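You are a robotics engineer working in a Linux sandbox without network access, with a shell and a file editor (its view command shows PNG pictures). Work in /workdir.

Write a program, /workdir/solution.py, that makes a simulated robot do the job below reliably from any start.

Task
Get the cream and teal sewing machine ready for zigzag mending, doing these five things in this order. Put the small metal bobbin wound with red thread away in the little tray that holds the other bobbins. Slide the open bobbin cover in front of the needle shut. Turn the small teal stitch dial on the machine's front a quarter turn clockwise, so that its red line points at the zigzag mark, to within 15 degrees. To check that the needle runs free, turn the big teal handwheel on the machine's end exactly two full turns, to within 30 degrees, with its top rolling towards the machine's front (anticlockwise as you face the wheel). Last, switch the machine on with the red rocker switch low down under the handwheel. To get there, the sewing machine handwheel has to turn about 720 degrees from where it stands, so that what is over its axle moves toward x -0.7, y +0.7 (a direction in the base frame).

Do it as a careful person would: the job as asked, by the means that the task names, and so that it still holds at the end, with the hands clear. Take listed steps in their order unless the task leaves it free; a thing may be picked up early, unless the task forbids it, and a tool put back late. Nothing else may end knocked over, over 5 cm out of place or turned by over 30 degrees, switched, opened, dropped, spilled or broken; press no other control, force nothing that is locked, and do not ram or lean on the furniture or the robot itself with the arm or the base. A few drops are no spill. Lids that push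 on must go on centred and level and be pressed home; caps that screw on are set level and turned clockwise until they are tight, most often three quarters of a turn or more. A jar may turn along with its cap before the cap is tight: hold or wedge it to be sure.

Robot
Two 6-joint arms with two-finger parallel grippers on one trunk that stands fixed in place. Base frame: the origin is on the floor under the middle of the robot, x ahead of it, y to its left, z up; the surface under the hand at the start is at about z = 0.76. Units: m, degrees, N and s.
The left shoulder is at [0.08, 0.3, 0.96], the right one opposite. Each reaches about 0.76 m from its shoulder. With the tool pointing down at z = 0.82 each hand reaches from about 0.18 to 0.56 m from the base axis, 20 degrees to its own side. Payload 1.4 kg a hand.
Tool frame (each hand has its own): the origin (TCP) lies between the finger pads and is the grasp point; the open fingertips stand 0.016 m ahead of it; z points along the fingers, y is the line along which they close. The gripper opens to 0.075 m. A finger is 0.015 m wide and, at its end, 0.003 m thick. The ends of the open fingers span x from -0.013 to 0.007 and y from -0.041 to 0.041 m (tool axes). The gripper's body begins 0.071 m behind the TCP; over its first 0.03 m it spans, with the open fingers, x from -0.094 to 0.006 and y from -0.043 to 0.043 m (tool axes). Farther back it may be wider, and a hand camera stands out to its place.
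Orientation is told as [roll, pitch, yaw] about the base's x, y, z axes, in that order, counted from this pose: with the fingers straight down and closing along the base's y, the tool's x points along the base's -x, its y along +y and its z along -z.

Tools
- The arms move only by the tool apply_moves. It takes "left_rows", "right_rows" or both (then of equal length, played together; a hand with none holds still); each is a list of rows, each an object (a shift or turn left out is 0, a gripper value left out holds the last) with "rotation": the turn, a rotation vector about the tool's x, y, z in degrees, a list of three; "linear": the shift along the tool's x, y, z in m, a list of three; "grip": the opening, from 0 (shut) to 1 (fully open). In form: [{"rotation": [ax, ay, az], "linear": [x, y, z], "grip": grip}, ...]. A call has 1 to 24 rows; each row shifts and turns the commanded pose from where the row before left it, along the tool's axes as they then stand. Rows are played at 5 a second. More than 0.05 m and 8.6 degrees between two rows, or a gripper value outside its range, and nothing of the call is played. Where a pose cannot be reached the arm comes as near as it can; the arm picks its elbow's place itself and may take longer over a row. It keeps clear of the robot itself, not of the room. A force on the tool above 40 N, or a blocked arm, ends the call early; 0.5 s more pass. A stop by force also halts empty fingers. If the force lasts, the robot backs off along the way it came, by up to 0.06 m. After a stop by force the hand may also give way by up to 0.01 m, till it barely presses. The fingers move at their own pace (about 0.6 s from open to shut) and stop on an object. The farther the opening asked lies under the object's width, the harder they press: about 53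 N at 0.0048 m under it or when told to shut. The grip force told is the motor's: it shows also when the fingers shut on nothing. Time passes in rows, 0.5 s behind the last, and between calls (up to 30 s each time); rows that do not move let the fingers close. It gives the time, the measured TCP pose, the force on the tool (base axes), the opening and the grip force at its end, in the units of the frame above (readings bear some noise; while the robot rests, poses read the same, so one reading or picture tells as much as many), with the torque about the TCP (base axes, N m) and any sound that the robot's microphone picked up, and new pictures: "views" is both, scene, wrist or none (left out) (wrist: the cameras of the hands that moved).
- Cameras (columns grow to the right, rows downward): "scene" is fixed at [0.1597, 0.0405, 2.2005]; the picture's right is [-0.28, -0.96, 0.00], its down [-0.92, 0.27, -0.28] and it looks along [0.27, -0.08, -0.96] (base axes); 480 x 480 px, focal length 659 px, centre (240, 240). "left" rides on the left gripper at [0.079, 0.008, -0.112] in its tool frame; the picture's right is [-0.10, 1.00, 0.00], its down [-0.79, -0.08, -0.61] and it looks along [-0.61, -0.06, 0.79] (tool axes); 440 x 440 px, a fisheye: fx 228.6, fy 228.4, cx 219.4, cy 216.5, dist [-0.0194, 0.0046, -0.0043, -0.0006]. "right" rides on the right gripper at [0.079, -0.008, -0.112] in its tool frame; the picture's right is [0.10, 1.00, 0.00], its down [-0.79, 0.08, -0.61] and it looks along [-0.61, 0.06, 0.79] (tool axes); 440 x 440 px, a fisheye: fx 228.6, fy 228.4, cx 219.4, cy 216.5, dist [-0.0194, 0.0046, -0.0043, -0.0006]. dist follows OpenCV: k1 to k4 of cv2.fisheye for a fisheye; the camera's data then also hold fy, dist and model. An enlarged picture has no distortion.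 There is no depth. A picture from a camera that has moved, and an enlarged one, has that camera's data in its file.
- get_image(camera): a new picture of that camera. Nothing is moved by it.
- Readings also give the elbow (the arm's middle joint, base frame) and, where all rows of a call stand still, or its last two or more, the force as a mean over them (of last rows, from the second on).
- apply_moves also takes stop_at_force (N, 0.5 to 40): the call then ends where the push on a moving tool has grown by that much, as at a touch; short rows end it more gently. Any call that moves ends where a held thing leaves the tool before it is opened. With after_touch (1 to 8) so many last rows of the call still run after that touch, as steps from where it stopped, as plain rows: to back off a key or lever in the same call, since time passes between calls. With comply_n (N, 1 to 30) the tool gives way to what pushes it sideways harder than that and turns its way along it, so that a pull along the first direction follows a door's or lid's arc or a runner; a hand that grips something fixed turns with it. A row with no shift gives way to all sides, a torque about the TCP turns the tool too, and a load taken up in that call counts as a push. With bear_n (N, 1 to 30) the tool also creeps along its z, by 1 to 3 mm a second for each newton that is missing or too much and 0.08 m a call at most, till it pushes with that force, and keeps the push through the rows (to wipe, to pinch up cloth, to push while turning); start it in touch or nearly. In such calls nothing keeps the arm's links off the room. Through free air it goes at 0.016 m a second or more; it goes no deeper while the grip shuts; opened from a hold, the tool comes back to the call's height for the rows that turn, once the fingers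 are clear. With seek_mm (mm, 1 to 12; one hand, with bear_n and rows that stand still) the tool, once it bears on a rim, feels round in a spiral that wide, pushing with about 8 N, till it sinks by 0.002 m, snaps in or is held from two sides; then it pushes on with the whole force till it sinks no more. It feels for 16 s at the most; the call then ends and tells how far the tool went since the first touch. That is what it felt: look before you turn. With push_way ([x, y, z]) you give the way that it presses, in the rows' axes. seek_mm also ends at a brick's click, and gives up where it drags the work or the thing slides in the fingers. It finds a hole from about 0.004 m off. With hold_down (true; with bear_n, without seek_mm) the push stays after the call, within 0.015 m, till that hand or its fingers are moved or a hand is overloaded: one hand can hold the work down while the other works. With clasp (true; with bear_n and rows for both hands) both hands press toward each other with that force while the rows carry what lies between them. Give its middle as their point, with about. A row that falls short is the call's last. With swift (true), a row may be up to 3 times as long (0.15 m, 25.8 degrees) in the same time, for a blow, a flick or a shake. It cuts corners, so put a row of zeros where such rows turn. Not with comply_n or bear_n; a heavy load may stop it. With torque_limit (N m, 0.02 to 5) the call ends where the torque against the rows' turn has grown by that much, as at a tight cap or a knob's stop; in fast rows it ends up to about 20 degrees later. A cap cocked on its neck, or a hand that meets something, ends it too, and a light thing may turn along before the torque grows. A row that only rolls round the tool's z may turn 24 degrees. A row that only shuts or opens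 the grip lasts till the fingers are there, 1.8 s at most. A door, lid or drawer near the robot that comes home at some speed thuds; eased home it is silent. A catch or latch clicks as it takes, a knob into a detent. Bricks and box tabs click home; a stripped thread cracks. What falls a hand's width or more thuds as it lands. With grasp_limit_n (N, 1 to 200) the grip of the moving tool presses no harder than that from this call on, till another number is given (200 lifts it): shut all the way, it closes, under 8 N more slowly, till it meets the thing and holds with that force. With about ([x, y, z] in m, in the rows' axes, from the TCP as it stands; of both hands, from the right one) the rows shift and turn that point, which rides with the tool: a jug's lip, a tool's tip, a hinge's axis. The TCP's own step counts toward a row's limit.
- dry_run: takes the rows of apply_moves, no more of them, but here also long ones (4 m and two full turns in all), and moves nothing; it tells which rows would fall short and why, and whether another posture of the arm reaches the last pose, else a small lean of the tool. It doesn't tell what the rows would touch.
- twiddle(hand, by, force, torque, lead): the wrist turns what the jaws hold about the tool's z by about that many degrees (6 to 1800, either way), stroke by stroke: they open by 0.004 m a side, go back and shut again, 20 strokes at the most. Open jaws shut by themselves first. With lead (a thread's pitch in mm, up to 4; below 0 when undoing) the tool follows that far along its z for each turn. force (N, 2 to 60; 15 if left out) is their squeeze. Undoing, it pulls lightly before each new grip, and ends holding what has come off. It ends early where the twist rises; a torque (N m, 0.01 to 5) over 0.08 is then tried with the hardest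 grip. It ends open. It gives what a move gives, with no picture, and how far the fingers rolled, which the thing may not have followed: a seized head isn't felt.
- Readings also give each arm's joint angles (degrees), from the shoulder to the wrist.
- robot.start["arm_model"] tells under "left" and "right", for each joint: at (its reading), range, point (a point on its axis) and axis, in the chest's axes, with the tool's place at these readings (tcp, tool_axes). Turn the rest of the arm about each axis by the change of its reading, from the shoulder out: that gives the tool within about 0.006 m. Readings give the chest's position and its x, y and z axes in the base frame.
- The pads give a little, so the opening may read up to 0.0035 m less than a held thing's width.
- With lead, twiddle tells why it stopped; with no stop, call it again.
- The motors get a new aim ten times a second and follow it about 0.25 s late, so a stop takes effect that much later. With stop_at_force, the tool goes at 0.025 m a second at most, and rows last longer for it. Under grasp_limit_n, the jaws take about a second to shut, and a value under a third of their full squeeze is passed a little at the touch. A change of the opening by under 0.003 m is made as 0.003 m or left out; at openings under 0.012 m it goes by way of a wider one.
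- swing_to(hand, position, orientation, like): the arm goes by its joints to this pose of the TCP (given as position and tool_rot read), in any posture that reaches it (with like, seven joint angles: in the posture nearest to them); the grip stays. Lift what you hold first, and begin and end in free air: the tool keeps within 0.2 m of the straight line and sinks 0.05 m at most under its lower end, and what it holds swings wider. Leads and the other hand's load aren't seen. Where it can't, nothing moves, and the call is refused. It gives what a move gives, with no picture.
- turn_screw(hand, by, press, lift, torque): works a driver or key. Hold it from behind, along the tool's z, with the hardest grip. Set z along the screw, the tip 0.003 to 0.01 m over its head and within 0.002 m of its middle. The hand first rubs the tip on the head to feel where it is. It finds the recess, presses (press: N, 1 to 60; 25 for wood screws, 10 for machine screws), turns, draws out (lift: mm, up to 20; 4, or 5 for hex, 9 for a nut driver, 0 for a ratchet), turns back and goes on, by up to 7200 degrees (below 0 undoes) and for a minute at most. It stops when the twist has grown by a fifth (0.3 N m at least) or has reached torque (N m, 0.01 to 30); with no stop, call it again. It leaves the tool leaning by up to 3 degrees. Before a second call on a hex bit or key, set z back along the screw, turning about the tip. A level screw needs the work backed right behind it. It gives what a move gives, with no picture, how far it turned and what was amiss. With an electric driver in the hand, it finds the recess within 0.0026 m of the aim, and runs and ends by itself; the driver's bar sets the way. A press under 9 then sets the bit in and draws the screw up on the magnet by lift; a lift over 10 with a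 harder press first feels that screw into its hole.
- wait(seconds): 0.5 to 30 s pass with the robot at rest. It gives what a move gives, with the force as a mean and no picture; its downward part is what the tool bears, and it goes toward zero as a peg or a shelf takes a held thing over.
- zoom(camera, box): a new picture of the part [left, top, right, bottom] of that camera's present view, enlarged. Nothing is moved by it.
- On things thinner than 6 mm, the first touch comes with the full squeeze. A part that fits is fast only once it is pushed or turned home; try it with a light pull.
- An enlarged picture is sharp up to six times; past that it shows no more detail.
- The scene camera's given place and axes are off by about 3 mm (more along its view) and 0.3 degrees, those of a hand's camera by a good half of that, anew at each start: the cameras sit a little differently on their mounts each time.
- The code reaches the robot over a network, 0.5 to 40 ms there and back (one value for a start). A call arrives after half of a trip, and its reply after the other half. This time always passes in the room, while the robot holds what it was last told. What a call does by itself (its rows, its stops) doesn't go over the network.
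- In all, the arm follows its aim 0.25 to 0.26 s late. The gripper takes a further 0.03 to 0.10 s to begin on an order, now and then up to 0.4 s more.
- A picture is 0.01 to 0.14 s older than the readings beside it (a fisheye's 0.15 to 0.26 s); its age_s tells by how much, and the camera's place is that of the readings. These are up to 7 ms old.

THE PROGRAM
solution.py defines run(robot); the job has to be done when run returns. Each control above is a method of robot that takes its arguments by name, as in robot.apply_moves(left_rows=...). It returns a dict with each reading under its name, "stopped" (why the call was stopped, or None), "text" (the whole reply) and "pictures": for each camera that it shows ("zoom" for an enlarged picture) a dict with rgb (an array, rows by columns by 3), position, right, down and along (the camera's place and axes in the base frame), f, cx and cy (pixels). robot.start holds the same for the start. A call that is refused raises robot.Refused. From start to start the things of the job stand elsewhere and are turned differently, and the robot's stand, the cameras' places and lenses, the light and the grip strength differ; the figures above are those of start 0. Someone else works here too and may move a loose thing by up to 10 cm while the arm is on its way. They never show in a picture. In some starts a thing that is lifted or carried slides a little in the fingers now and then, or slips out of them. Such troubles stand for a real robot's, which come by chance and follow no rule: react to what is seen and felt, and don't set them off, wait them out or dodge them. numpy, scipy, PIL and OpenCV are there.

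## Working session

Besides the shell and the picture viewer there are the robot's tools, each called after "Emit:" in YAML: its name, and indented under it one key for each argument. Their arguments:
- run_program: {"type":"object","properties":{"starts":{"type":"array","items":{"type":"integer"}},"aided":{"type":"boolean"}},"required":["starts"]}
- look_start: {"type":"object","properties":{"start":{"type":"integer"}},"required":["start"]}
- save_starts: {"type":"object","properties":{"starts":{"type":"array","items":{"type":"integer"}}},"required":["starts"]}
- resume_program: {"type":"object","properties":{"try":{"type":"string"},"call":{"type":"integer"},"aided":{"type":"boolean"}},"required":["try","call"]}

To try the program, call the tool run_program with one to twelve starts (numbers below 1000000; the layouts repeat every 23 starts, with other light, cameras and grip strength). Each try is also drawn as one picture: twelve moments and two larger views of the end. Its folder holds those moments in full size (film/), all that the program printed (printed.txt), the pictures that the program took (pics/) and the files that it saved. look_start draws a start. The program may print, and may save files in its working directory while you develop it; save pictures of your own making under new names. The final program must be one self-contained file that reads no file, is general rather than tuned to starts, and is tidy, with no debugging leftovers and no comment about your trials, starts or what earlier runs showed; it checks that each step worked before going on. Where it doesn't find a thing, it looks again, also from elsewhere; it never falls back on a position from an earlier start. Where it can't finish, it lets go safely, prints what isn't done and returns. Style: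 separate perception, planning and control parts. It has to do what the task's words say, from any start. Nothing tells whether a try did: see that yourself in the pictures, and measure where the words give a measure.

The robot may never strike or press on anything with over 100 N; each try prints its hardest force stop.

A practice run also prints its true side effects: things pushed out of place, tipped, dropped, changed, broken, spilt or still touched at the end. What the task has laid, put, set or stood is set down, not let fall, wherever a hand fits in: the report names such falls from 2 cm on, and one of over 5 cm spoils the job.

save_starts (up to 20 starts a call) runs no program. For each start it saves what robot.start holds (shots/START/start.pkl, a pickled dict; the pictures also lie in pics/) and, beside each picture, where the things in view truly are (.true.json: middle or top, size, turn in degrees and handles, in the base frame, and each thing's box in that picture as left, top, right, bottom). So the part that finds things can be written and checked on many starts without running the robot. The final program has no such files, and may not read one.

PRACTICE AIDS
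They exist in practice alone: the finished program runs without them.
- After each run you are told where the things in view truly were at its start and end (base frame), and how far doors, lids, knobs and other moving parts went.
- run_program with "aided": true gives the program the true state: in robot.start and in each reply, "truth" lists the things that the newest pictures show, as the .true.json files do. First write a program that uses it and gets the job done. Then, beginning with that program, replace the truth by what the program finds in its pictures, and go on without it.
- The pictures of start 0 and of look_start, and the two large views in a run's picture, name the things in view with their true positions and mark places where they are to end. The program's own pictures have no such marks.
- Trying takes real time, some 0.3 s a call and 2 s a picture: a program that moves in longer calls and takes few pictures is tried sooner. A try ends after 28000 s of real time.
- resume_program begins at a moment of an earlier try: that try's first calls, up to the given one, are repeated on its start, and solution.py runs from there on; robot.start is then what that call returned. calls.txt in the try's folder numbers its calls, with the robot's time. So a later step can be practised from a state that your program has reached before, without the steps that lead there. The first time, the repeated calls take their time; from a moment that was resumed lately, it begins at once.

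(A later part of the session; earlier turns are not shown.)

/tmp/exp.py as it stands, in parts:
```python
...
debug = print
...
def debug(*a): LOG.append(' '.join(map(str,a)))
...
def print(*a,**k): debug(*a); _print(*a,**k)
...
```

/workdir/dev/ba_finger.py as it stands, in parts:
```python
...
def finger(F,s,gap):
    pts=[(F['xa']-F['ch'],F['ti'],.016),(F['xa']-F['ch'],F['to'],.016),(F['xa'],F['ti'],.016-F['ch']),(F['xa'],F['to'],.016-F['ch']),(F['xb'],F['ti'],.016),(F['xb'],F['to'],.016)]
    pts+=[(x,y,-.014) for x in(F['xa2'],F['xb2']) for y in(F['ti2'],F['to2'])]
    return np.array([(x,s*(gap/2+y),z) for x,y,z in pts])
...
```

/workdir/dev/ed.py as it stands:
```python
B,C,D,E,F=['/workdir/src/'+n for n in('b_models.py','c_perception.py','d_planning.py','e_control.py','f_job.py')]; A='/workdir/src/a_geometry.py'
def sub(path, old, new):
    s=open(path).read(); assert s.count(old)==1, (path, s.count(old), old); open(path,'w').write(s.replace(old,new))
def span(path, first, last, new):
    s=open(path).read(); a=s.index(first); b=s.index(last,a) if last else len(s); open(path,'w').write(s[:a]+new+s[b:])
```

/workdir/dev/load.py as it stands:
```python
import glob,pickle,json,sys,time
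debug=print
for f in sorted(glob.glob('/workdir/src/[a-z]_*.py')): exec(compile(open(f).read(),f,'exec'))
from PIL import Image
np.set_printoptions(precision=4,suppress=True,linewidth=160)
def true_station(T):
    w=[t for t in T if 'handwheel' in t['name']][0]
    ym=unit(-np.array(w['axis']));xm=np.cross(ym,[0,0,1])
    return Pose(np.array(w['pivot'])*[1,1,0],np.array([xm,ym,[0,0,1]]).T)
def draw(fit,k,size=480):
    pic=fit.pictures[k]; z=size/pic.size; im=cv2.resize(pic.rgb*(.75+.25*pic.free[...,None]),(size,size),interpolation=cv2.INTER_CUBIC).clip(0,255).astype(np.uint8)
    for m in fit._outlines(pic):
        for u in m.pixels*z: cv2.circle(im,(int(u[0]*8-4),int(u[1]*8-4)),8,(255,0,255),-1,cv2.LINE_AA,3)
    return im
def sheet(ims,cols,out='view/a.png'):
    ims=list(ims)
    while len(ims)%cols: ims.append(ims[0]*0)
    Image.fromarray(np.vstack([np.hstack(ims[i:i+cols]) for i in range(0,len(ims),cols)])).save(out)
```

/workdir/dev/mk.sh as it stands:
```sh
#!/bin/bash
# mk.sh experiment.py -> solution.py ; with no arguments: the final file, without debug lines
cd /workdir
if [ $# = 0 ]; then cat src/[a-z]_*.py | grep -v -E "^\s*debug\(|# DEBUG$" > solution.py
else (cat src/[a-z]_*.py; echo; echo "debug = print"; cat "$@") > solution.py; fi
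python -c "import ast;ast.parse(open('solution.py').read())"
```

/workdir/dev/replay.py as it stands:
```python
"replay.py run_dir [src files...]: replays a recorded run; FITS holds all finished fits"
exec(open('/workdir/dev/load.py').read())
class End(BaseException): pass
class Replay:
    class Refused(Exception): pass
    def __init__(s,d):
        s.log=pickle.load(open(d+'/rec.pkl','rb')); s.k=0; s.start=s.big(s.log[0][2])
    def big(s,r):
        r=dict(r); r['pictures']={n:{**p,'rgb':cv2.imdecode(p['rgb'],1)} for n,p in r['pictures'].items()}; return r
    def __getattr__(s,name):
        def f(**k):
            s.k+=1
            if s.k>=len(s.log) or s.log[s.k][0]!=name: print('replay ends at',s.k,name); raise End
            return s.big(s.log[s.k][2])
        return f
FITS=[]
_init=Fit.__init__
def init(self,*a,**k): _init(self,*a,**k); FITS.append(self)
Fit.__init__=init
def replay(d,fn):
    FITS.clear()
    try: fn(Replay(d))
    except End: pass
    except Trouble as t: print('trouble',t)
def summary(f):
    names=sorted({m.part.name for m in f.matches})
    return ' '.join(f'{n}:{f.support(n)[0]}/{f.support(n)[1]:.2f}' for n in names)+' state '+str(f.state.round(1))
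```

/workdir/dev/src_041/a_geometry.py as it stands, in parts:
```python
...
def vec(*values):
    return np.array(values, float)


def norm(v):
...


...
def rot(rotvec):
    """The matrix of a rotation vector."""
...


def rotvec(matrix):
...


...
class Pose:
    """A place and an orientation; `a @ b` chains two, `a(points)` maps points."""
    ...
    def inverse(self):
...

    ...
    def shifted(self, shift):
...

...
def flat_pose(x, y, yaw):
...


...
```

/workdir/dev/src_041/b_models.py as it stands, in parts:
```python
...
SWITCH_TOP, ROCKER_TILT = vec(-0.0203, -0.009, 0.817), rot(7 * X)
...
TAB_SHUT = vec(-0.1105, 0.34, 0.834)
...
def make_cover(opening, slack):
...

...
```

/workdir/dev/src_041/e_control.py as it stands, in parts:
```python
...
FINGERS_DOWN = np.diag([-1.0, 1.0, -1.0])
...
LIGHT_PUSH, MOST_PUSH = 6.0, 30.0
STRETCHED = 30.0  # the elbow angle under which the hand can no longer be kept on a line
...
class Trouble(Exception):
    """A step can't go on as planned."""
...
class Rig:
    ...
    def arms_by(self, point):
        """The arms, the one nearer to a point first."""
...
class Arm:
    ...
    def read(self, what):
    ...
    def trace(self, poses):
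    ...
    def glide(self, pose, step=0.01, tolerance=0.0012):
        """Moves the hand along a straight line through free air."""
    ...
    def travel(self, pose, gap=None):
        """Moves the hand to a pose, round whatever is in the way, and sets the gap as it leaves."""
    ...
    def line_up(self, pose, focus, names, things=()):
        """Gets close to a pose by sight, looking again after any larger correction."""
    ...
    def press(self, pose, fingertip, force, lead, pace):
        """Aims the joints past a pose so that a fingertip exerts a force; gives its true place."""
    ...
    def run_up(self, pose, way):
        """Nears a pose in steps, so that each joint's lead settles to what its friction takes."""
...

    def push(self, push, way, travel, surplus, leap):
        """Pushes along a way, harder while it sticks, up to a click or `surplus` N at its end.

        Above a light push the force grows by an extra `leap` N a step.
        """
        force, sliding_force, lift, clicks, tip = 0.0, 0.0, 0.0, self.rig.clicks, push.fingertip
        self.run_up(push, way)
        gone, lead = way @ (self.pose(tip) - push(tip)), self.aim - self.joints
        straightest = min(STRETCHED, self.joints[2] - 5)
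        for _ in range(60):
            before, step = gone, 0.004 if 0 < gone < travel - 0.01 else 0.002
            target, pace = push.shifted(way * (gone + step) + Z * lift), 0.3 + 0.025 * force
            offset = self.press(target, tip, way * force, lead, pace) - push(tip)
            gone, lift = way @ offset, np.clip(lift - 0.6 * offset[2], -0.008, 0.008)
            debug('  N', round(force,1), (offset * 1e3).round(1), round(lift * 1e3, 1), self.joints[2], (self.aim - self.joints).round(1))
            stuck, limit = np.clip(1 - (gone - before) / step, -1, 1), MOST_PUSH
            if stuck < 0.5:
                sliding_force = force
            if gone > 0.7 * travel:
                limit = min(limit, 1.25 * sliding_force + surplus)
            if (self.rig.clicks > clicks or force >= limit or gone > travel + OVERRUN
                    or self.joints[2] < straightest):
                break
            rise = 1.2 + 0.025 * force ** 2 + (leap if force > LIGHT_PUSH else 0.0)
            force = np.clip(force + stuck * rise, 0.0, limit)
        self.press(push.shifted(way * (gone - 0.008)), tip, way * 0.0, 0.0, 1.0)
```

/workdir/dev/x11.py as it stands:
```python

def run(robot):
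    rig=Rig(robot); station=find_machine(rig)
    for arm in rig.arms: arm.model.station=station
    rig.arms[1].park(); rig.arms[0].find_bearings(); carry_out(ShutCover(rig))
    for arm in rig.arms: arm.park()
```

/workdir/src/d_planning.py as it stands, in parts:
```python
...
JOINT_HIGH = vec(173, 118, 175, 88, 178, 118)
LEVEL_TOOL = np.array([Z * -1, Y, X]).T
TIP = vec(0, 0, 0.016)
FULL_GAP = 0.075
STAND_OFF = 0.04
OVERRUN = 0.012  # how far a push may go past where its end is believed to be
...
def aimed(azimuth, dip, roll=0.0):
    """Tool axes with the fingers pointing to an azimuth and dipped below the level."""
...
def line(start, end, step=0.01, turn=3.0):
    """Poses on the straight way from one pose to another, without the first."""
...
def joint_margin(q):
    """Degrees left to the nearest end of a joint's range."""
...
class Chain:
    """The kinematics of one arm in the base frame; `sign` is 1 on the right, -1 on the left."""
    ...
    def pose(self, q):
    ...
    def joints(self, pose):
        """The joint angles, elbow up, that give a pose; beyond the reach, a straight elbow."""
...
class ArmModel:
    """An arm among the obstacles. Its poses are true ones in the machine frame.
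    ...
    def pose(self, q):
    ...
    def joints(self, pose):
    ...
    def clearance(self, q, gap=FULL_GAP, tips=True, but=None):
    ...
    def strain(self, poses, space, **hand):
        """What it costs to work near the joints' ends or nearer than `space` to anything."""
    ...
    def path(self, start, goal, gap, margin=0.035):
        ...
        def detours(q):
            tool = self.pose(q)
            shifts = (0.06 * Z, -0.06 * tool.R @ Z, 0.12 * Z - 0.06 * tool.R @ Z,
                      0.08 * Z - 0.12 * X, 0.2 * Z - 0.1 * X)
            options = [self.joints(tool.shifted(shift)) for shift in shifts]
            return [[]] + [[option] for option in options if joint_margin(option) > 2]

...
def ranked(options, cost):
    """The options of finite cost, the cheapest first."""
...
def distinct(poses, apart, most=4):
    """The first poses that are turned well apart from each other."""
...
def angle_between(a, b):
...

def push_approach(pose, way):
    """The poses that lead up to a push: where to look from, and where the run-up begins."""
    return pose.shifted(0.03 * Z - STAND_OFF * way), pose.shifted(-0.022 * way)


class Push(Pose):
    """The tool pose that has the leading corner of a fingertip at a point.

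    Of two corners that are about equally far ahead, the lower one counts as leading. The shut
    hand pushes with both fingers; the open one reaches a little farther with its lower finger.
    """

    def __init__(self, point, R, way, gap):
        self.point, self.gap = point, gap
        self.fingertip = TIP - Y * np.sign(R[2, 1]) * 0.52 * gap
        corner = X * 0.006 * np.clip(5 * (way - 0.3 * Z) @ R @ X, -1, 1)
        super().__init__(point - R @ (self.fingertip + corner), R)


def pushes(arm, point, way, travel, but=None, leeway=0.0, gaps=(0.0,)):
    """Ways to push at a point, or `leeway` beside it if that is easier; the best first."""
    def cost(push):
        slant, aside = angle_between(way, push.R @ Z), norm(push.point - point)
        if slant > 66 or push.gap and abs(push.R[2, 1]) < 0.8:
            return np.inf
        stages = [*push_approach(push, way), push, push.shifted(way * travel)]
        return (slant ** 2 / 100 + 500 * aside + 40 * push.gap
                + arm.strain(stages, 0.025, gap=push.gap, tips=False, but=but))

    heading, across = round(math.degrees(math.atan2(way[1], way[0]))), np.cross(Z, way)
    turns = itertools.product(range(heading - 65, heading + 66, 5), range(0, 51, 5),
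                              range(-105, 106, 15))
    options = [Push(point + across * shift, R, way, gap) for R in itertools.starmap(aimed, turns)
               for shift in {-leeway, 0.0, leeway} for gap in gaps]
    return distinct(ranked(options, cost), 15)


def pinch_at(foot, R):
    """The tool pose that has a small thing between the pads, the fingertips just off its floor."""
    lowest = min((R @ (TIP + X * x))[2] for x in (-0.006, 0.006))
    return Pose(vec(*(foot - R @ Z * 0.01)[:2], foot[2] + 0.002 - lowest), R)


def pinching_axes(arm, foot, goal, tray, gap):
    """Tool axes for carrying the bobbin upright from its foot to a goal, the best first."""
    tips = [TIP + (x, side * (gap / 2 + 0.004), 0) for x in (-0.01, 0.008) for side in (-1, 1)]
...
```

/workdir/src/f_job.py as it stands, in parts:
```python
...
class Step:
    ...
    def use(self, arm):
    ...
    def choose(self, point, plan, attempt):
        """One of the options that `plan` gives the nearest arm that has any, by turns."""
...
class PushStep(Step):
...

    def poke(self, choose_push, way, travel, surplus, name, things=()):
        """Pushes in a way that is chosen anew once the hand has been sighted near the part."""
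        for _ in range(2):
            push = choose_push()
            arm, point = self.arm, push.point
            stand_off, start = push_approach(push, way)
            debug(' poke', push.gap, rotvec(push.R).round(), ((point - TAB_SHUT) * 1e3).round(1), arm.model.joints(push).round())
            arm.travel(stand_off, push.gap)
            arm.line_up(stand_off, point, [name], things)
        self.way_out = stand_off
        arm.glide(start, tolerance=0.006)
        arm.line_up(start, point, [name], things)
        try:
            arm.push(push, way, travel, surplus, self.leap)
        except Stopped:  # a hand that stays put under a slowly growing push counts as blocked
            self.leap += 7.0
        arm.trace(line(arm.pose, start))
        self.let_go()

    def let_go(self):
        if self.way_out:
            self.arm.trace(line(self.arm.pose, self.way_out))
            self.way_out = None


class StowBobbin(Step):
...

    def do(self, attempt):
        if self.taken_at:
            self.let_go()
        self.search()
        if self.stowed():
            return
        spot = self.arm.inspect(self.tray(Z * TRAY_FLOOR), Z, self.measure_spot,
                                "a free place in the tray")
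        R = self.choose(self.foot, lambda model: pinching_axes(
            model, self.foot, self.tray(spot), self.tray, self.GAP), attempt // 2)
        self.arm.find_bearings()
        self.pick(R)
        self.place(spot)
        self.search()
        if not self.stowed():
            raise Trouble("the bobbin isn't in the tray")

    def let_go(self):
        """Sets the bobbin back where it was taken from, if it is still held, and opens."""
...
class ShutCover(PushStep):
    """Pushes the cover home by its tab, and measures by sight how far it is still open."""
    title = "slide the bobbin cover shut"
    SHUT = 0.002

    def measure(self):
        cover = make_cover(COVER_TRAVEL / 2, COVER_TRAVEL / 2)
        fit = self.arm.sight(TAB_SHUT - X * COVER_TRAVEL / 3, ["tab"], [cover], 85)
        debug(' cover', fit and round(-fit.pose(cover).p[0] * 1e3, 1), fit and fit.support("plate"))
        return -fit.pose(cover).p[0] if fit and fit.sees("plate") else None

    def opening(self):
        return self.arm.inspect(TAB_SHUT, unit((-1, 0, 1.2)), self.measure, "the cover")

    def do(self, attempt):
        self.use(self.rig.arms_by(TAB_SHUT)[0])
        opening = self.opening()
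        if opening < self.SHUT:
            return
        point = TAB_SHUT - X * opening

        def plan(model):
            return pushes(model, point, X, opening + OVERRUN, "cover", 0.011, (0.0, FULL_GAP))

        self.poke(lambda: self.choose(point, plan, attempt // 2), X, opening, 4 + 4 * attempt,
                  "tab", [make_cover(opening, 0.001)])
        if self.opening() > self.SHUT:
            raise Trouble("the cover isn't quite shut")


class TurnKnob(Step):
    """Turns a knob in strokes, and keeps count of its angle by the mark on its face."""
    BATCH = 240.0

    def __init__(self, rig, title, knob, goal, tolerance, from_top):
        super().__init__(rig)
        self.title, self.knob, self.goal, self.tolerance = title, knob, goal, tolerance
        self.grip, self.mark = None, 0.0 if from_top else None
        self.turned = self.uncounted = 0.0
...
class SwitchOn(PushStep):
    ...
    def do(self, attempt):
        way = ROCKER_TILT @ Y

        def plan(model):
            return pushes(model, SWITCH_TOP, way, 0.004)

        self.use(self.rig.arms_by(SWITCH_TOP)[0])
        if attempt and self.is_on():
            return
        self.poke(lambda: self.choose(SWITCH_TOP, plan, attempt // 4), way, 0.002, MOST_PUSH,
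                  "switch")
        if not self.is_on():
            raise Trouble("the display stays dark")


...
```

```bash
cd /workdir && python - <<'EOF'
exec(open('/workdir/dev/load.py').read())
np.set_printoptions(precision=1)
arm=ArmModel(-1); arm.station=flat_pose(0.651,-0.156,-45); arm.offsets=np.array((0,0.1,-0.8,-2.6,-0.5,-0.5))
for rv,pt in (([-96,21,-41],[-45.8,-11,-1.5]),([-85,35,-35],[-45.6,-11,0]),([75,82,91],[-23.9,-11,1.5])):
    R=rot(rv); ft=TIP-Y*np.sign(R[2,1])*0.52*0.075
    P=Pose(TAB_SHUT+np.array(pt)*1e-3-R@ft,R)
    print(arm.joints(P), arm.joints(P.shifted(X*-pt[0]*1e-3)))
EOF
cat dev/t_sights.py | head -30
```

```text
[  8.3  70.9  73.9 -46.  104.1 106.7] [ 11.   79.6  54.4 -35.1 106.9 107. ]
[  7.5  72.4  73.3 -52.4  98.2  90.5] [ 10.3  81.   54.  -41.6 101.   90.5]
[  10.5   74.5   65.8  -42.2   76.2 -105.7] [  11.8   79.6   54.6  -36.1   77.5 -105.6]
"t_sights.py run_dir : dump all sightings"
import sys
src=open(sys.argv[1]+'/solution.py').read().split('\nimport pickle\n')[0]
exec(open('/workdir/dev/load.py').read().replace("for f in sorted","exec(src)\nfor f in [] and sorted"))
exec(open('/workdir/dev/replay.py').read().replace("exec(open('/workdir/dev/load.py').read())",""))
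import io,contextlib
R=Replay(sys.argv[1]); rows=[]
_l=Arm.learn
def learn(self,fit):
    _l(self,fit)
    S=fit.spread[:6]; st=self.model.station
    rows.append(dict(k=R.k,name=self.name,q=self.joints,rp=self.reported.p,rR=self.reported.R,p=self.pose.p,R=self.pose.R,sp=st.p,sR=st.R,cov=S@fit.covariance@S.T,n=fit.support()[0],lead=self.aim-self.joints))
Arm.learn=learn
with contextlib.redirect_stdout(io.StringIO()):
    try: run(R)
    except End: pass
print(sys.argv[1],len(rows),R.k,len(R.log))
pickle.dump(rows,open(sys.argv[1]+'/sights2.pkl','wb'))
```

```bash
cd /workdir && python - <<'EOF'
exec(open('/workdir/dev/load.py').read())
np.set_printoptions(precision=1)
for run,k in (('042_start19',108),('042_start870',103),('042_start19',345)):
    rec=pickle.load(open(f'runs/{run}/rec.pkl','rb')); r=rec[k][2]
    P=Pose(r['left_position'],Rotation.from_euler('xyz',r['left_tool_rot'],degrees=True).as_matrix()@FINGERS_DOWN)
    ft=TIP-Y*np.sign(P.R[2,1])*0.52*0.075
    q=np.delete(r['left_joint angles'],2)
    st=flat_pose(0.651,-0.156,-45)
    print(q,(st.inverse(P(ft))-TAB_SHUT)*1e3,(Chain(-1).pose(q).p-P.p)*1e3, rec[0][2].get('chest position'))
    T=rec[0][2].get('truth')
    if T:
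        try: s=true_station(T); print(s.p*1e3,s.yaw)
        except Exception as e: print(e)
EOF
```

```text
[  8.3  75.6  64.1 -40.9 104.2 106.3] [-35.   -0.9 -21.4] [ 0.1  0.3 -0.2] [0.0002, -0.0, 0.96]
[ 651. -156.    0.] -45.0
[  7.8  76.9  64.3 -48.1  98.7  90. ] [-34.   -3.9 -20.9] [0.3 0.5 0.3] [0.0001, -0.0001, 0.9599]
[ 651. -156.    0.] -45.0
[  10.4   79.9   53.9  -35.6   75.6 -105.7] [-11.4  -1.2 -17.4] [-0.1 -0.4  0.4] [0.0002, -0.0, 0.96]
[ 651. -156.    0.] -45.0
```

```bash
cd /workdir && cat > dev/t_model.py <<'EOF'
"t_model.py run_dir call : dumps the arm models as they stood at a call"
import sys
src=open(sys.argv[1]+'/solution.py').read().split('\nimport pickle\n')[0]
exec(open('/workdir/dev/load.py').read().replace("for f in sorted","exec(src)\nfor f in [] and sorted"))
exec(open('/workdir/dev/replay.py').read().replace("exec(open('/workdir/dev/load.py').read())",""))
import io,contextlib
R=Replay(sys.argv[1]); R.log=R.log[:int(sys.argv[2])+1]; M=[]
_i=ArmModel.__init__
def init(self,s): _i(self,s); M.append(self)
ArmModel.__init__=init
with contextlib.redirect_stdout(io.StringIO()):
    try: run(R)
    except End: pass
pickle.dump([dict(sp=m.station.p,sR=m.station.R,offsets=m.offsets,error=m.error,equations=m.equations) for m in M],open(f'{sys.argv[1]}/model_{sys.argv[2]}.pkl','wb'))
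for m in M: print(sys.argv[1:],(m.station.p*1e3).round(1),round(m.station.yaw,2),m.offsets.round(1),(m.error[:3]*1e3).round(1),m.error[3:].round(1))
EOF
(python dev/t_model.py runs/042_start19 100 & python dev/t_model.py runs/042_start870 100 & python dev/t_model.py runs/042_start23 449 & python dev/t_model.py runs/042_start45 240 & wait) 2>&1 | tail -12
```

```text
['runs/042_start19', '100'] [ 653.4 -155.2    0. ] -45.14 [ 0.   0.2 -0.7 -2.7 -0.5 -0.4] [-15.6  -7.7   1.7] [-0.3 -0.3 -0.4]
['runs/042_start19', '100'] [ 653.4 -155.2    0. ] -45.14 [0. 0. 0. 0. 0. 0.] [0. 0. 0.] [0. 0. 0.]
['runs/042_start870', '100'] [ 652.8 -164.     0. ] -44.86 [ 0.2 -0.1 -0.3 -3.2  0.  -0. ] [-10.6 -12.4   1.6] [-0.1  0.2 -0.5]
['runs/042_start870', '100'] [ 652.8 -164.     0. ] -44.86 [0. 0. 0. 0. 0. 0.] [0. 0. 0.] [0. 0. 0.]
['runs/042_start45', '240'] [ 724.7 -101.9    0. ] -0.29 [ 0.9 -0.4  0.7 -2.8  2.   2.6] [-3.5  0.7 -0.9] [0.5 0.  0.2]
['runs/042_start45', '240'] [ 724.7 -101.9    0. ] -0.29 [-0.2  0.6 -0.2  4.2 -0.3  3. ] [12.9 -2.5 -0.6] [-0.   0.1  0. ]
['runs/042_start23', '449'] [ 578.  -227.4    0. ] -44.85 [ 0.1 -1.   0.8 -4.1  1.8 -1.4] [-11.7 -19.3  -0.3] [ 0.4  0.1 -0.1]
['runs/042_start23', '449'] [ 578.  -227.4    0. ] -44.85 [-0.5 -1.3  1.4 -1.  -2.9 -0.7] [ 4.8 -3.5 -5.9] [-0.6 -0.7 -0.4]
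```

```bash
cd /workdir && cat > dev/t_cov.py <<'EOF'
exec(open('/workdir/dev/load.py').read())
np.set_printoptions(precision=1)
def ang(R):
    d=R@Z; az=np.degrees(np.arctan2(d[1],d[0])); dip=np.degrees(np.arcsin(-d[2])); return round(az),round(dip),round(rotvec(aimed(az,dip).T@R)[2])
def model(path,k):
    d=pickle.load(open(path,'rb'))[k]; m=ArmModel((-1,1)[k]); m.station=Pose(d['sp'],d['sR']); m.offsets,m.error,m.equations=d['offsets'],d['error'],d['equations']; return m
if __name__=='__main__':
  for path in ('runs/042_start19/model_100.pkl','runs/042_start870/model_100.pkl'):
    arm=model(path,0); p=TAB_SHUT-X*0.042
    for lee in map(float,sys.argv[1:]):
        o=pushes(arm,p,X,0.042+OVERRUN,'cover',lee,(0.0,FULL_GAP))
        print(lee,[(ang(q.R),q.gap,round((q.point-p)[1]*1e3),round(arm.joints(q.shifted(X*0.042))[2])) for q in o[:4]])
EOF
python dev/t_cov.py 0.009 0.011; python - <<'EOF'
import sys; sys.argv=['x']; __name__='t'
exec(open('/workdir/dev/t_cov.py').read())
rec=pickle.load(open('runs/042_start23/rec.pkl','rb')); r=[x[2] for x in rec if 'right_joint angles' in x[2]][-1]
m=model('runs/042_start23/model_449.pkl',1); q=np.delete(r['right_joint angles'],2)
rest=m.chain.joints(Pose((0.3,-0.38,1.04),aimed(0,60)))
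print(q,rest,m.clearance(q,0),m.clearance(rest,0),m.pose(q).p,m.pose(rest).p,r['right_finger_gap'])
for s in np.linspace(0,1,11): qq=q+(rest-q)*s; print(round(s,1),round(m.clearance(qq,0)*1e3),(m.pose(qq)(TIP)*1e3).round())
print(m.path(q,rest,0))
EOF
```

```text
0.009 [((50, 5, -105), 0.075, -9, 38), ((50, 0, -90), 0.075, -9, 38)]
0.011 [((50, 5, -105), 0.075, -11, 40), ((50, 0, -90), 0.075, -11, 39), ((45, 0, -75), 0.075, -11, 38)]
0.009 [((50, 5, -105), 0.075, -9, 40), ((50, 0, -90), 0.075, -9, 39), ((45, 0, -75), 0.075, -9, 38)]
0.011 [((50, 5, -105), 0.075, -11, 41), ((45, 0, -90), 0.075, -11, 40), ((40, 0, -75), 0.075, -11, 39), ((40, 0, -60), 0.075, -11, 38)]
[ 43.4  49.1  66.9  55.  167.5  81.1] [-22.3 -19.6 109.   62.5  79.1 -19.6] 0.04269605166864265 0.18061058585947737 [-0.1  0.1  0.9] [-0.1 -0.3  1. ] 0.0
0.0 43 [-128.   56.  915.]
0.1 17 [-92.  16. 926.]
0.2 2 [-66. -26. 937.]
0.3 2 [-48. -69. 949.]
0.4 36 [ -37. -112.  962.]
0.5 70 [ -34. -153.  974.]
0.6 109 [ -36. -191.  985.]
0.7 148 [ -43. -225.  996.]
0.8 159 [ -54. -255. 1005.]
0.9 170 [ -68. -279. 1013.]
1.0 181 [ -83. -297. 1020.]
None
```

```bash
cd /workdir && python - <<'EOF'
exec(open('dev/ed.py').read())
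span(D,"def push_approach(","def pinch_at(",'''class Push(Pose):
    """The tool pose that has the leading corner of a fingertip at a point, or a little `aside`.

    Of two corners that are about equally far ahead, the lower one counts as leading. The shut
    hand pushes with both fingers; the open one reaches a little farther with its lower finger.
    """

    def __init__(self, point, aside, R, way, gap):
        self.point, self.aside, self.way, self.gap = point + aside, aside, way, gap
        self.fingertip = TIP - Y * np.sign(R[2, 1]) * 0.52 * gap
        corner = X * 0.006 * np.clip(5 * (way - 0.3 * Z) @ R @ X, -1, 1)
        super().__init__(self.point - R @ (self.fingertip + corner), R)

    def approach(self):
        """The poses that lead up to it: where to look from, and where the run-up begins."""
        return self.shifted(0.03 * Z - STAND_OFF * self.way), self.shifted(-0.022 * self.way)

    def onward(self, offset, step):
        """The pose a step on from an offset; a finger that slid to the middle may stay there."""
        slid = np.clip(offset, np.minimum(0, -self.aside), np.maximum(0, -self.aside))
        return self.shifted(self.way * (self.way @ offset + step) + slid)


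def pushes(arm, point, way, travel, but=None, leeway=0.0, gaps=(0.0,)):
    """Ways to push at a point, or `leeway` beside it if that is easier; the best first."""
    def cost(push):
        slant = angle_between(way, push.R @ Z)
        if slant > 66 or push.gap and abs(push.R[2, 1]) < 0.8:
            return np.inf
        stages = [*push.approach(), push, push.shifted(way * travel)]
        return (slant ** 2 / 100 + 500 * norm(push.aside) + 40 * push.gap
                + arm.strain(stages, 0.025, gap=push.gap, tips=False, but=but))

    heading, across = round(math.degrees(math.atan2(way[1], way[0]))), np.cross(Z, way)
    turns = itertools.product(range(heading - 65, heading + 66, 5), range(0, 51, 5),
                              range(-105, 106, 15))
    options = [Push(point, across * shift, R, way, gap) for R in itertools.starmap(aimed, turns)
               for shift in {-leeway, 0.0, leeway} for gap in gaps]
    return distinct(ranked(options, cost), 15)


''')
span(E,"    def push(self",None,'''    def push(self, push, travel, surplus, leap):
        """Pushes on, harder while it sticks, up to a click or to `surplus` N at the travel's end.

        Above a light push the force grows by an extra `leap` N a step.
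        """
        way, tip, clicks = push.way, push.fingertip, self.rig.clicks
        force = sliding_force = lift = 0.0
        self.run_up(push, way)
        offset, lead = self.pose(tip) - push(tip), self.aim - self.joints
        gone, straightest = way @ offset, min(STRETCHED, self.joints[2] - 5)
        for _ in range(60):
            before, step = gone, 0.004 if 0 < gone < travel - 0.01 else 0.002
            offset = self.press(push.onward(offset, step), tip, way * force + Z * lift, lead,
                                0.3 + 0.025 * force) - push(tip)
            gone, lift = way @ offset, np.clip(lift - 120 * offset[2], -1.5, 1.5)
            debug('  N', round(force,1), (offset * 1e3).round(1), round(lift, 1), self.joints[2], (self.aim - self.joints).round(1))
            stuck, limit = np.clip(1 - (gone - before) / step, -1, 1), MOST_PUSH
            if stuck < 0.5:
                sliding_force = force
            if gone > 0.7 * travel:
                limit = min(limit, 1.25 * sliding_force + surplus)
            if (self.rig.clicks > clicks or force >= limit or gone > travel + OVERRUN
                    or self.joints[2] < straightest):
                break
            rise = 1.2 + 0.025 * force ** 2 + (leap if force > LIGHT_PUSH else 0.0)
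            force = np.clip(force + stuck * rise, 0.0, limit)
        self.press(push.onward(offset, -0.008), tip, np.zeros(3), 0.0, 1.0)
''')
span(F,"    def poke(","    def let_go(self):\n        if self.way_out",'''    def poke(self, choose_push, travel, surplus, name, things=()):
        """Pushes in a way that is chosen anew once the hand has been sighted near the part."""
        for _ in range(2):
            push = choose_push()
            arm, (stand_off, start) = self.arm, push.approach()
            debug(' poke', push.gap, rotvec(push.R).round(), ((push.point - TAB_SHUT) * 1e3).round(1), arm.model.joints(push).round())
            arm.travel(stand_off, push.gap)
            arm.line_up(stand_off, push.point, [name], things)
        self.way_out = stand_off
        arm.glide(start, tolerance=0.006)
        arm.line_up(start, push.point, [name], things)
        try:
            arm.push(push, travel, surplus, self.leap)
        except Stopped:  # a hand that stays put under a slowly growing push counts as blocked
            self.leap += 7.0
        arm.trace(line(arm.pose, start))
        self.let_go()

''')
span(F,"    def do(self, attempt):\n        self.use(self.rig.arms_by(TAB_SHUT)[0])","class TurnKnob",'''    def do(self, attempt):
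        """Each further attempt pushes harder at the end, and leaves the measure more slack."""
        self.use(self.rig.arms_by(TAB_SHUT)[0])
        opening, slack = self.opening(), min(0.0007 + 0.0004 * attempt, 0.002)
        if opening < slack:
            return
        point = TAB_SHUT - X * opening

        def plan(model):
            return pushes(model, point, X, opening + OVERRUN, "cover", 0.01, (0.0, FULL_GAP))

        self.poke(lambda: self.choose(point, plan, attempt // 2), opening, 4 + 4 * attempt, "tab",
                  [make_cover(opening, 0.001)])
        if self.opening() > slack:
            raise Trouble("the cover isn't quite shut")


''')
sub(F,"    SHUT = 0.002\n","")
sub(F,"""        way = ROCKER_TILT @ Y

        def plan(model):
            return pushes(model, SWITCH_TOP, way, 0.004)
""","""        def plan(model):
            return pushes(model, SWITCH_TOP, ROCKER_TILT @ Y, 0.004)
""")
sub(F,"""self.choose(SWITCH_TOP, plan, attempt // 4), way, 0.002, MOST_PUSH,
                  "switch")""","""self.choose(SWITCH_TOP, plan, attempt // 4), 0.002, MOST_PUSH, "switch")""")
sub(D,"""            options = [self.joints(tool.shifted(shift)) for shift in shifts]
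""","""            options = [self.joints(tool.shifted(shift)) for shift in shifts] + [q + DRAW_IN]
""")
sub(D,"LEVEL_TOOL =","DRAW_IN = vec(0, -25, 35, -10, 0, 0)  # takes the hand towards the shoulder\nLEVEL_TOOL =")
EOF
python - <<'EOF'
import sys; sys.argv=['x']; __name__='t'
exec(open('/workdir/dev/t_cov.py').read())
rec=pickle.load(open('runs/042_start23/rec.pkl','rb')); r=[x[2] for x in rec if 'right_joint angles' in x[2]][-1]
m=model('runs/042_start23/model_449.pkl',1); q=np.delete(r['right_joint angles'],2)
rest=m.chain.joints(Pose((0.3,-0.38,1.04),aimed(0,60)))
tool=m.pose(q)
for sh in (0.06 * Z, -0.06 * tool.R @ Z, 0.12 * Z - 0.06 * tool.R @ Z,0.08 * Z - 0.12 * X, 0.2 * Z - 0.1 * X): o=m.joints(tool.shifted(sh)); print(o,round(joint_margin(o)),round(m.clearance(o,0)*1e3))
o=q+DRAW_IN; print(o,m.clearance(o,0)*1e3,m.pose(o)(TIP)*1e3)
p=m.path(q,rest,0); print(p and [round(m.clearance(x,0)*1e3) for x in p])
EOF
```

```text
[ 43.4  47.2  56.4  67.3 167.5  81.1] 10 37
[ 50.4  59.2  45.3  91.9 167.2 107.4] -4 81
[ 50.4  62.9  12.3 121.  167.2 107.4] -33 111
[ 57.7  70.8  12.3 134.3 163.9 129.5] -46 136
[ 55.4  59.1  12.3 140.2 165.2 123.3] -52 148
[ 43.4  24.1 101.9  45.  167.5  81.1] 52.80734452337649 [-132.4  -50.6  938.7]
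[41, 40, 41, 46, 53, 59, 55, 53, 53, 62, 71, 75, 66, 62, 62, 66, 73, 77, 83, 90, 99, 108, 118, 125, 129, 134, 138, 143, 148, 153, 158, 163, 169, 175, 181]
```

```bash
cd /workdir && awk '$1>=170 && $1<=300' runs/042_start45/log.txt | grep -E "right|hold|  S " | cut -c1-100 | head -30; dev/mk.sh dev/x11.py dev/x_rec.py
```

```text
 170 right 0.012 -30 60 125
 176 right 0.012 -20 60 125
 188   S [-1.7 -2.5  3.5]
 192  hold 50.1 0.0711 [-0.1 -0.7 -1.3] [ 0.3 -0.7  1.5]
 198 right 0.012 -20 65 120
 210   S [  3.6 -13.1   0.5]
 222   S [-1.6  1.5 -0.2]
 224  hold 58.0 0.0711 [ 0.9 -1.1  0.5] [ 0.1 -0.2 -0.9]
 229 right 0.012 -20 65 120
 242   S [-0.3 -0.4 -2.3]
 244  hold 57.0 0.0715 [ 0.6  0.9 -0.3] [-0.3 -0.1 -1.4]
 249 right 0.012 -20 65 120
 264   S [ 0.2 -2.6 -2.4]
 269  hold 56.7 0.0711 [0.  1.1 0.6] [ 0.6 -0.4 -1.9]
 274 right 0.012 -20 65 120
 287   S [-1.7 -0.4 -1. ]
 289  hold 57.2 0.0715 [0.2 0.2 0.6] [ 0.2  0.2 -1.9]
 294 right 0.012 -20 65 120
 298 right 0.012 -20 60 125
```

Emit:
run_program:
  starts: [19,870,65]
  aided: true

```text
start 19: the program ran to its end; ended at 298 s after 181 calls; force stops 0; side effects: none; picture: runs/043_start19/film.png
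truly, at the start (base frame, m): bobbin middle [0.699, 0.214, 0.766], turned -37.0 degrees; bobbin tray top [0.735, 0.283, 0.763], turned 135.0 degrees; sewing machine bobbin cover middle [0.801, 0.175, 0.837], slid to 0.042 (shut 0.0, open 0.042); sewing machine stitch dial middle [0.634, -0.059, 0.96], turned to 0.0 degrees (shut 0.0, open 180.0); sewing machine handwheel middle [0.642, -0.164, 1.0], turned to -0.0 degrees (shut 0.0, open 360.0); sewing machine power switch middle [0.633, -0.145, 0.805], turned to -7.0 degrees (shut -7.0, open 7.0); pin cushion middle [0.42, -0.219, 0.78]; folded top middle [0.578, -0.34, 0.836], turned -129.0 degrees; folded shirt middle [0.573, -0.343, 0.813], turned -128.0 degrees; folded jeans middle [0.573, -0.338, 0.78], turned -130.0 degrees; thread spool middle [0.348, -0.093, 0.786], turned 135.0 degrees; thread spool middle [0.397, -0.072, 0.786], turned 135.0 degrees; thread spool middle [0.419, -0.023, 0.786], turned 135.0 degrees; bobbin middle [0.685, 0.305, 0.77], turned 45.0 degrees; sewing desk right top drawer middle [0.484, -0.102, 0.623], slid to 0.0 (shut 0.0, open 0.343); bobbin middle [0.713, 0.333, 0.77], turned 45.0 degrees
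truly, at the end (base frame, m): bobbin middle [0.698, 0.215, 0.766], turned -37.0 degrees; bobbin tray top [0.735, 0.283, 0.763], turned 135.0 degrees; sewing machine bobbin cover middle [0.83, 0.146, 0.837], slid to 0.0016 (shut 0.0, open 0.042); sewing machine stitch dial middle [0.634, -0.059, 0.96], turned to 0.0 degrees (shut 0.0, open 180.0); sewing machine handwheel middle [0.642, -0.164, 1.0], turned to -0.0 degrees (shut 0.0, open 360.0); sewing machine power switch middle [0.633, -0.145, 0.805], turned to -7.0 degrees (shut -7.0, open 7.0); pin cushion middle [0.42, -0.219, 0.78]; folded top middle [0.578, -0.34, 0.836], turned -129.0 degrees; folded shirt middle [0.573, -0.343, 0.813], turned -128.0 degrees; folded jeans middle [0.573, -0.338, 0.78], turned -130.0 degrees; thread spool middle [0.348, -0.093, 0.786], turned 135.0 degrees; thread spool middle [0.397, -0.072, 0.786], turned 135.0 degrees
truly, parts that move: sewing machine bobbin cover slides from 0 (shut) to 42 (open) mm: 42 at the start, 1.6 to 42 on the way, 1.6 at the end; sewing machine stitch dial turns from 0 (shut) to 180 (open) degrees: 0 at the start, 0 to 0 on the way, 0 at the end; sewing machine handwheel turns from 0 (shut) to 360 (open) degrees: -0 at the start, -0 to -0 on the way, -0 at the end; sewing machine power switch turns from -7 (shut) to 7 (open) degrees: -7 at the start, -7 to -7 on the way, -7 at the end; sewing desk right top drawer slides from 0 (shut) to 343 (open) mm: 0 at the start, 0 to 0 on the way, 0 at the end; sewing machine speed slider slides from 0 (shut) to 50 (open) mm: 0 at the start, 0 to 0 on the way, 0 at the end; sewing machine start button slides from 0 (shut) to 2 (open) mm: -0 at the start, -0 to -0 on the way, -0 at the end; sewing machine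 needle bar slides from 0 (shut) to 11 (open) mm: 0 at the start, 0 to 0 on the way, 0 at the end
Trying to slide the bobbin cover shut: the cover isn't quite shut.
Trying to slide the bobbin cover shut: the cover isn't quite shut.
Trying to slide the bobbin cover shut: the cover isn't quite shut.

start 870: the program ran to its end; ended at 393 s after 246 calls; force stops 0; side effects: none; picture: runs/043_start870/film.png
truly, at the start (base frame, m): bobbin middle [0.699, 0.214, 0.766], turned -37.0 degrees; bobbin tray top [0.735, 0.283, 0.763], turned 135.0 degrees; sewing machine bobbin cover middle [0.801, 0.175, 0.837], slid to 0.042 (shut 0.0, open 0.042); sewing machine stitch dial middle [0.634, -0.059, 0.96], turned to 0.0 degrees (shut 0.0, open 180.0); sewing machine handwheel middle [0.642, -0.164, 1.0], turned to -0.0 degrees (shut 0.0, open 360.0); sewing machine power switch middle [0.633, -0.145, 0.805], turned to -7.0 degrees (shut -7.0, open 7.0); pin cushion middle [0.42, -0.219, 0.78]; folded top middle [0.578, -0.34, 0.836], turned -129.0 degrees; folded shirt middle [0.573, -0.343, 0.813], turned -128.0 degrees; folded jeans middle [0.573, -0.338, 0.78], turned -130.0 degrees; thread spool middle [0.348, -0.093, 0.786], turned 135.0 degrees; thread spool middle [0.397, -0.072, 0.786], turned 135.0 degrees; thread spool middle [0.419, -0.023, 0.786], turned 135.0 degrees; bobbin middle [0.685, 0.305, 0.77], turned 45.0 degrees; sewing desk right top drawer middle [0.484, -0.102, 0.623], slid to 0.0 (shut 0.0, open 0.343); bobbin middle [0.713, 0.333, 0.77], turned 45.0 degrees
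truly, at the end (base frame, m): bobbin middle [0.695, 0.218, 0.766], turned -36.0 degrees; bobbin tray top [0.735, 0.283, 0.763], turned 135.0 degrees; sewing machine bobbin cover middle [0.83, 0.145, 0.837], slid to 0.0005 (shut 0.0, open 0.042); sewing machine stitch dial middle [0.634, -0.059, 0.96], turned to 0.0 degrees (shut 0.0, open 180.0); sewing machine handwheel middle [0.642, -0.164, 1.0], turned to 0.0 degrees (shut 0.0, open 360.0); sewing machine power switch middle [0.633, -0.145, 0.805], turned to -7.0 degrees (shut -7.0, open 7.0); pin cushion middle [0.42, -0.219, 0.78]; folded top middle [0.578, -0.34, 0.836], turned -129.0 degrees; folded shirt middle [0.573, -0.343, 0.813], turned -128.0 degrees; folded jeans middle [0.573, -0.338, 0.78], turned -130.0 degrees; thread spool middle [0.348, -0.093, 0.786], turned 135.0 degrees; thread spool middle [0.397, -0.072, 0.786], turned 135.0 degrees
truly, parts that move: sewing machine bobbin cover slides from 0 (shut) to 42 (open) mm: 42 at the start, 0.5 to 42 on the way, 0.5 at the end; sewing machine stitch dial turns from 0 (shut) to 180 (open) degrees: 0 at the start, 0 to 0 on the way, 0 at the end; sewing machine handwheel turns from 0 (shut) to 360 (open) degrees: -0 at the start, -0 to -0 on the way, 0 at the end; sewing machine power switch turns from -7 (shut) to 7 (open) degrees: -7 at the start, -7 to -7 on the way, -7 at the end; sewing desk right top drawer slides from 0 (shut) to 343 (open) mm: 0 at the start, 0 to 0 on the way, 0 at the end; sewing machine speed slider slides from 0 (shut) to 50 (open) mm: 0 at the start, 0 to 0 on the way, 0 at the end; sewing machine start button slides from 0 (shut) to 2 (open) mm: -0 at the start, -0 to -0 on the way, -0 at the end; sewing machine presser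 foot slides from 0 (shut) to 12 (open) mm: 12 at the start, 11.9 to 12 on the way, 11.9 at the end
Trying to slide the bobbin cover shut: the cover isn't quite shut.
Trying to slide the bobbin cover shut: the cover isn't quite shut.
Trying to slide the bobbin cover shut: the cover isn't quite shut.

start 65: the program ran to its end; ended at 302 s after 191 calls; force stops 0; side effects: none; picture: runs/043_start65/film.png
truly, at the start (base frame, m): bobbin middle [0.699, 0.214, 0.766], turned -37.0 degrees; bobbin tray top [0.735, 0.283, 0.763], turned 135.0 degrees; sewing machine bobbin cover middle [0.801, 0.175, 0.837], slid to 0.042 (shut 0.0, open 0.042); sewing machine stitch dial middle [0.634, -0.059, 0.96], turned to 0.0 degrees (shut 0.0, open 180.0); sewing machine handwheel middle [0.642, -0.164, 1.0], turned to -0.0 degrees (shut 0.0, open 360.0); pin cushion middle [0.42, -0.219, 0.78]; folded top middle [0.578, -0.34, 0.836], turned -129.0 degrees; folded shirt middle [0.573, -0.343, 0.813], turned -128.0 degrees; folded jeans middle [0.573, -0.338, 0.78], turned -130.0 degrees; thread spool middle [0.348, -0.093, 0.786], turned 135.0 degrees; thread spool middle [0.397, -0.072, 0.786], turned 135.0 degrees; thread spool middle [0.419, -0.023, 0.786], turned 135.0 degrees; bobbin middle [0.685, 0.305, 0.77], turned 45.0 degrees; sewing desk right top drawer middle [0.484, -0.102, 0.623], slid to 0.0 (shut 0.0, open 0.343); bobbin middle [0.713, 0.333, 0.77], turned 45.0 degrees; sewing machine plug middle [0.756, -0.36, 0.89], turned -135.0 degrees
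truly, at the end (base frame, m): bobbin middle [0.699, 0.214, 0.766], turned -37.0 degrees; bobbin tray top [0.698, 0.31, 0.763], turned 128.0 degrees; sewing machine bobbin cover middle [0.831, 0.145, 0.837], slid to 0.0002 (shut 0.0, open 0.042); sewing machine stitch dial middle [0.634, -0.059, 0.96], turned to 0.0 degrees (shut 0.0, open 180.0); sewing machine handwheel middle [0.642, -0.164, 1.0], turned to 0.0 degrees (shut 0.0, open 360.0); sewing machine power switch middle [0.633, -0.145, 0.805], turned to -7.0 degrees (shut -7.0, open 7.0); pin cushion middle [0.42, -0.219, 0.78]; folded top middle [0.578, -0.34, 0.836], turned -129.0 degrees; folded shirt middle [0.573, -0.343, 0.813], turned -128.0 degrees; folded jeans middle [0.573, -0.338, 0.78], turned -130.0 degrees; thread spool middle [0.348, -0.093, 0.786], turned 135.0 degrees; thread spool middle [0.397, -0.072, 0.786], turned 135.0 degrees
truly, parts that move: sewing machine bobbin cover slides from 0 (shut) to 42 (open) mm: 42 at the start, 0.2 to 42 on the way, 0.2 at the end; sewing machine stitch dial turns from 0 (shut) to 180 (open) degrees: 0 at the start, 0 to 0 on the way, 0 at the end; sewing machine handwheel turns from 0 (shut) to 360 (open) degrees: -0 at the start, -0 to -0 on the way, 0 at the end; sewing desk right top drawer slides from 0 (shut) to 343 (open) mm: 0 at the start, 0 to 0 on the way, 0 at the end; sewing machine speed slider slides from 0 (shut) to 50 (open) mm: 0 at the start, 0 to 0 on the way, 0 at the end; sewing machine start button slides from 0 (shut) to 2 (open) mm: -0 at the start, -0 to -0 on the way, -0 at the end; sewing machine presser foot slides from 0 (shut) to 12 (open) mm: 12 at the start, 11.9 to 12 on the way, 11.9 at the end; sewing machine foot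 lever turns from 0 (shut) to 60 (open) degrees: 60 at the start, 59.6 to 60 on the way, 59.6 at the end
Trying to slide the bobbin cover shut: the cover isn't quite shut.
Trying to slide the bobbin cover shut: the cover isn't quite shut.
```

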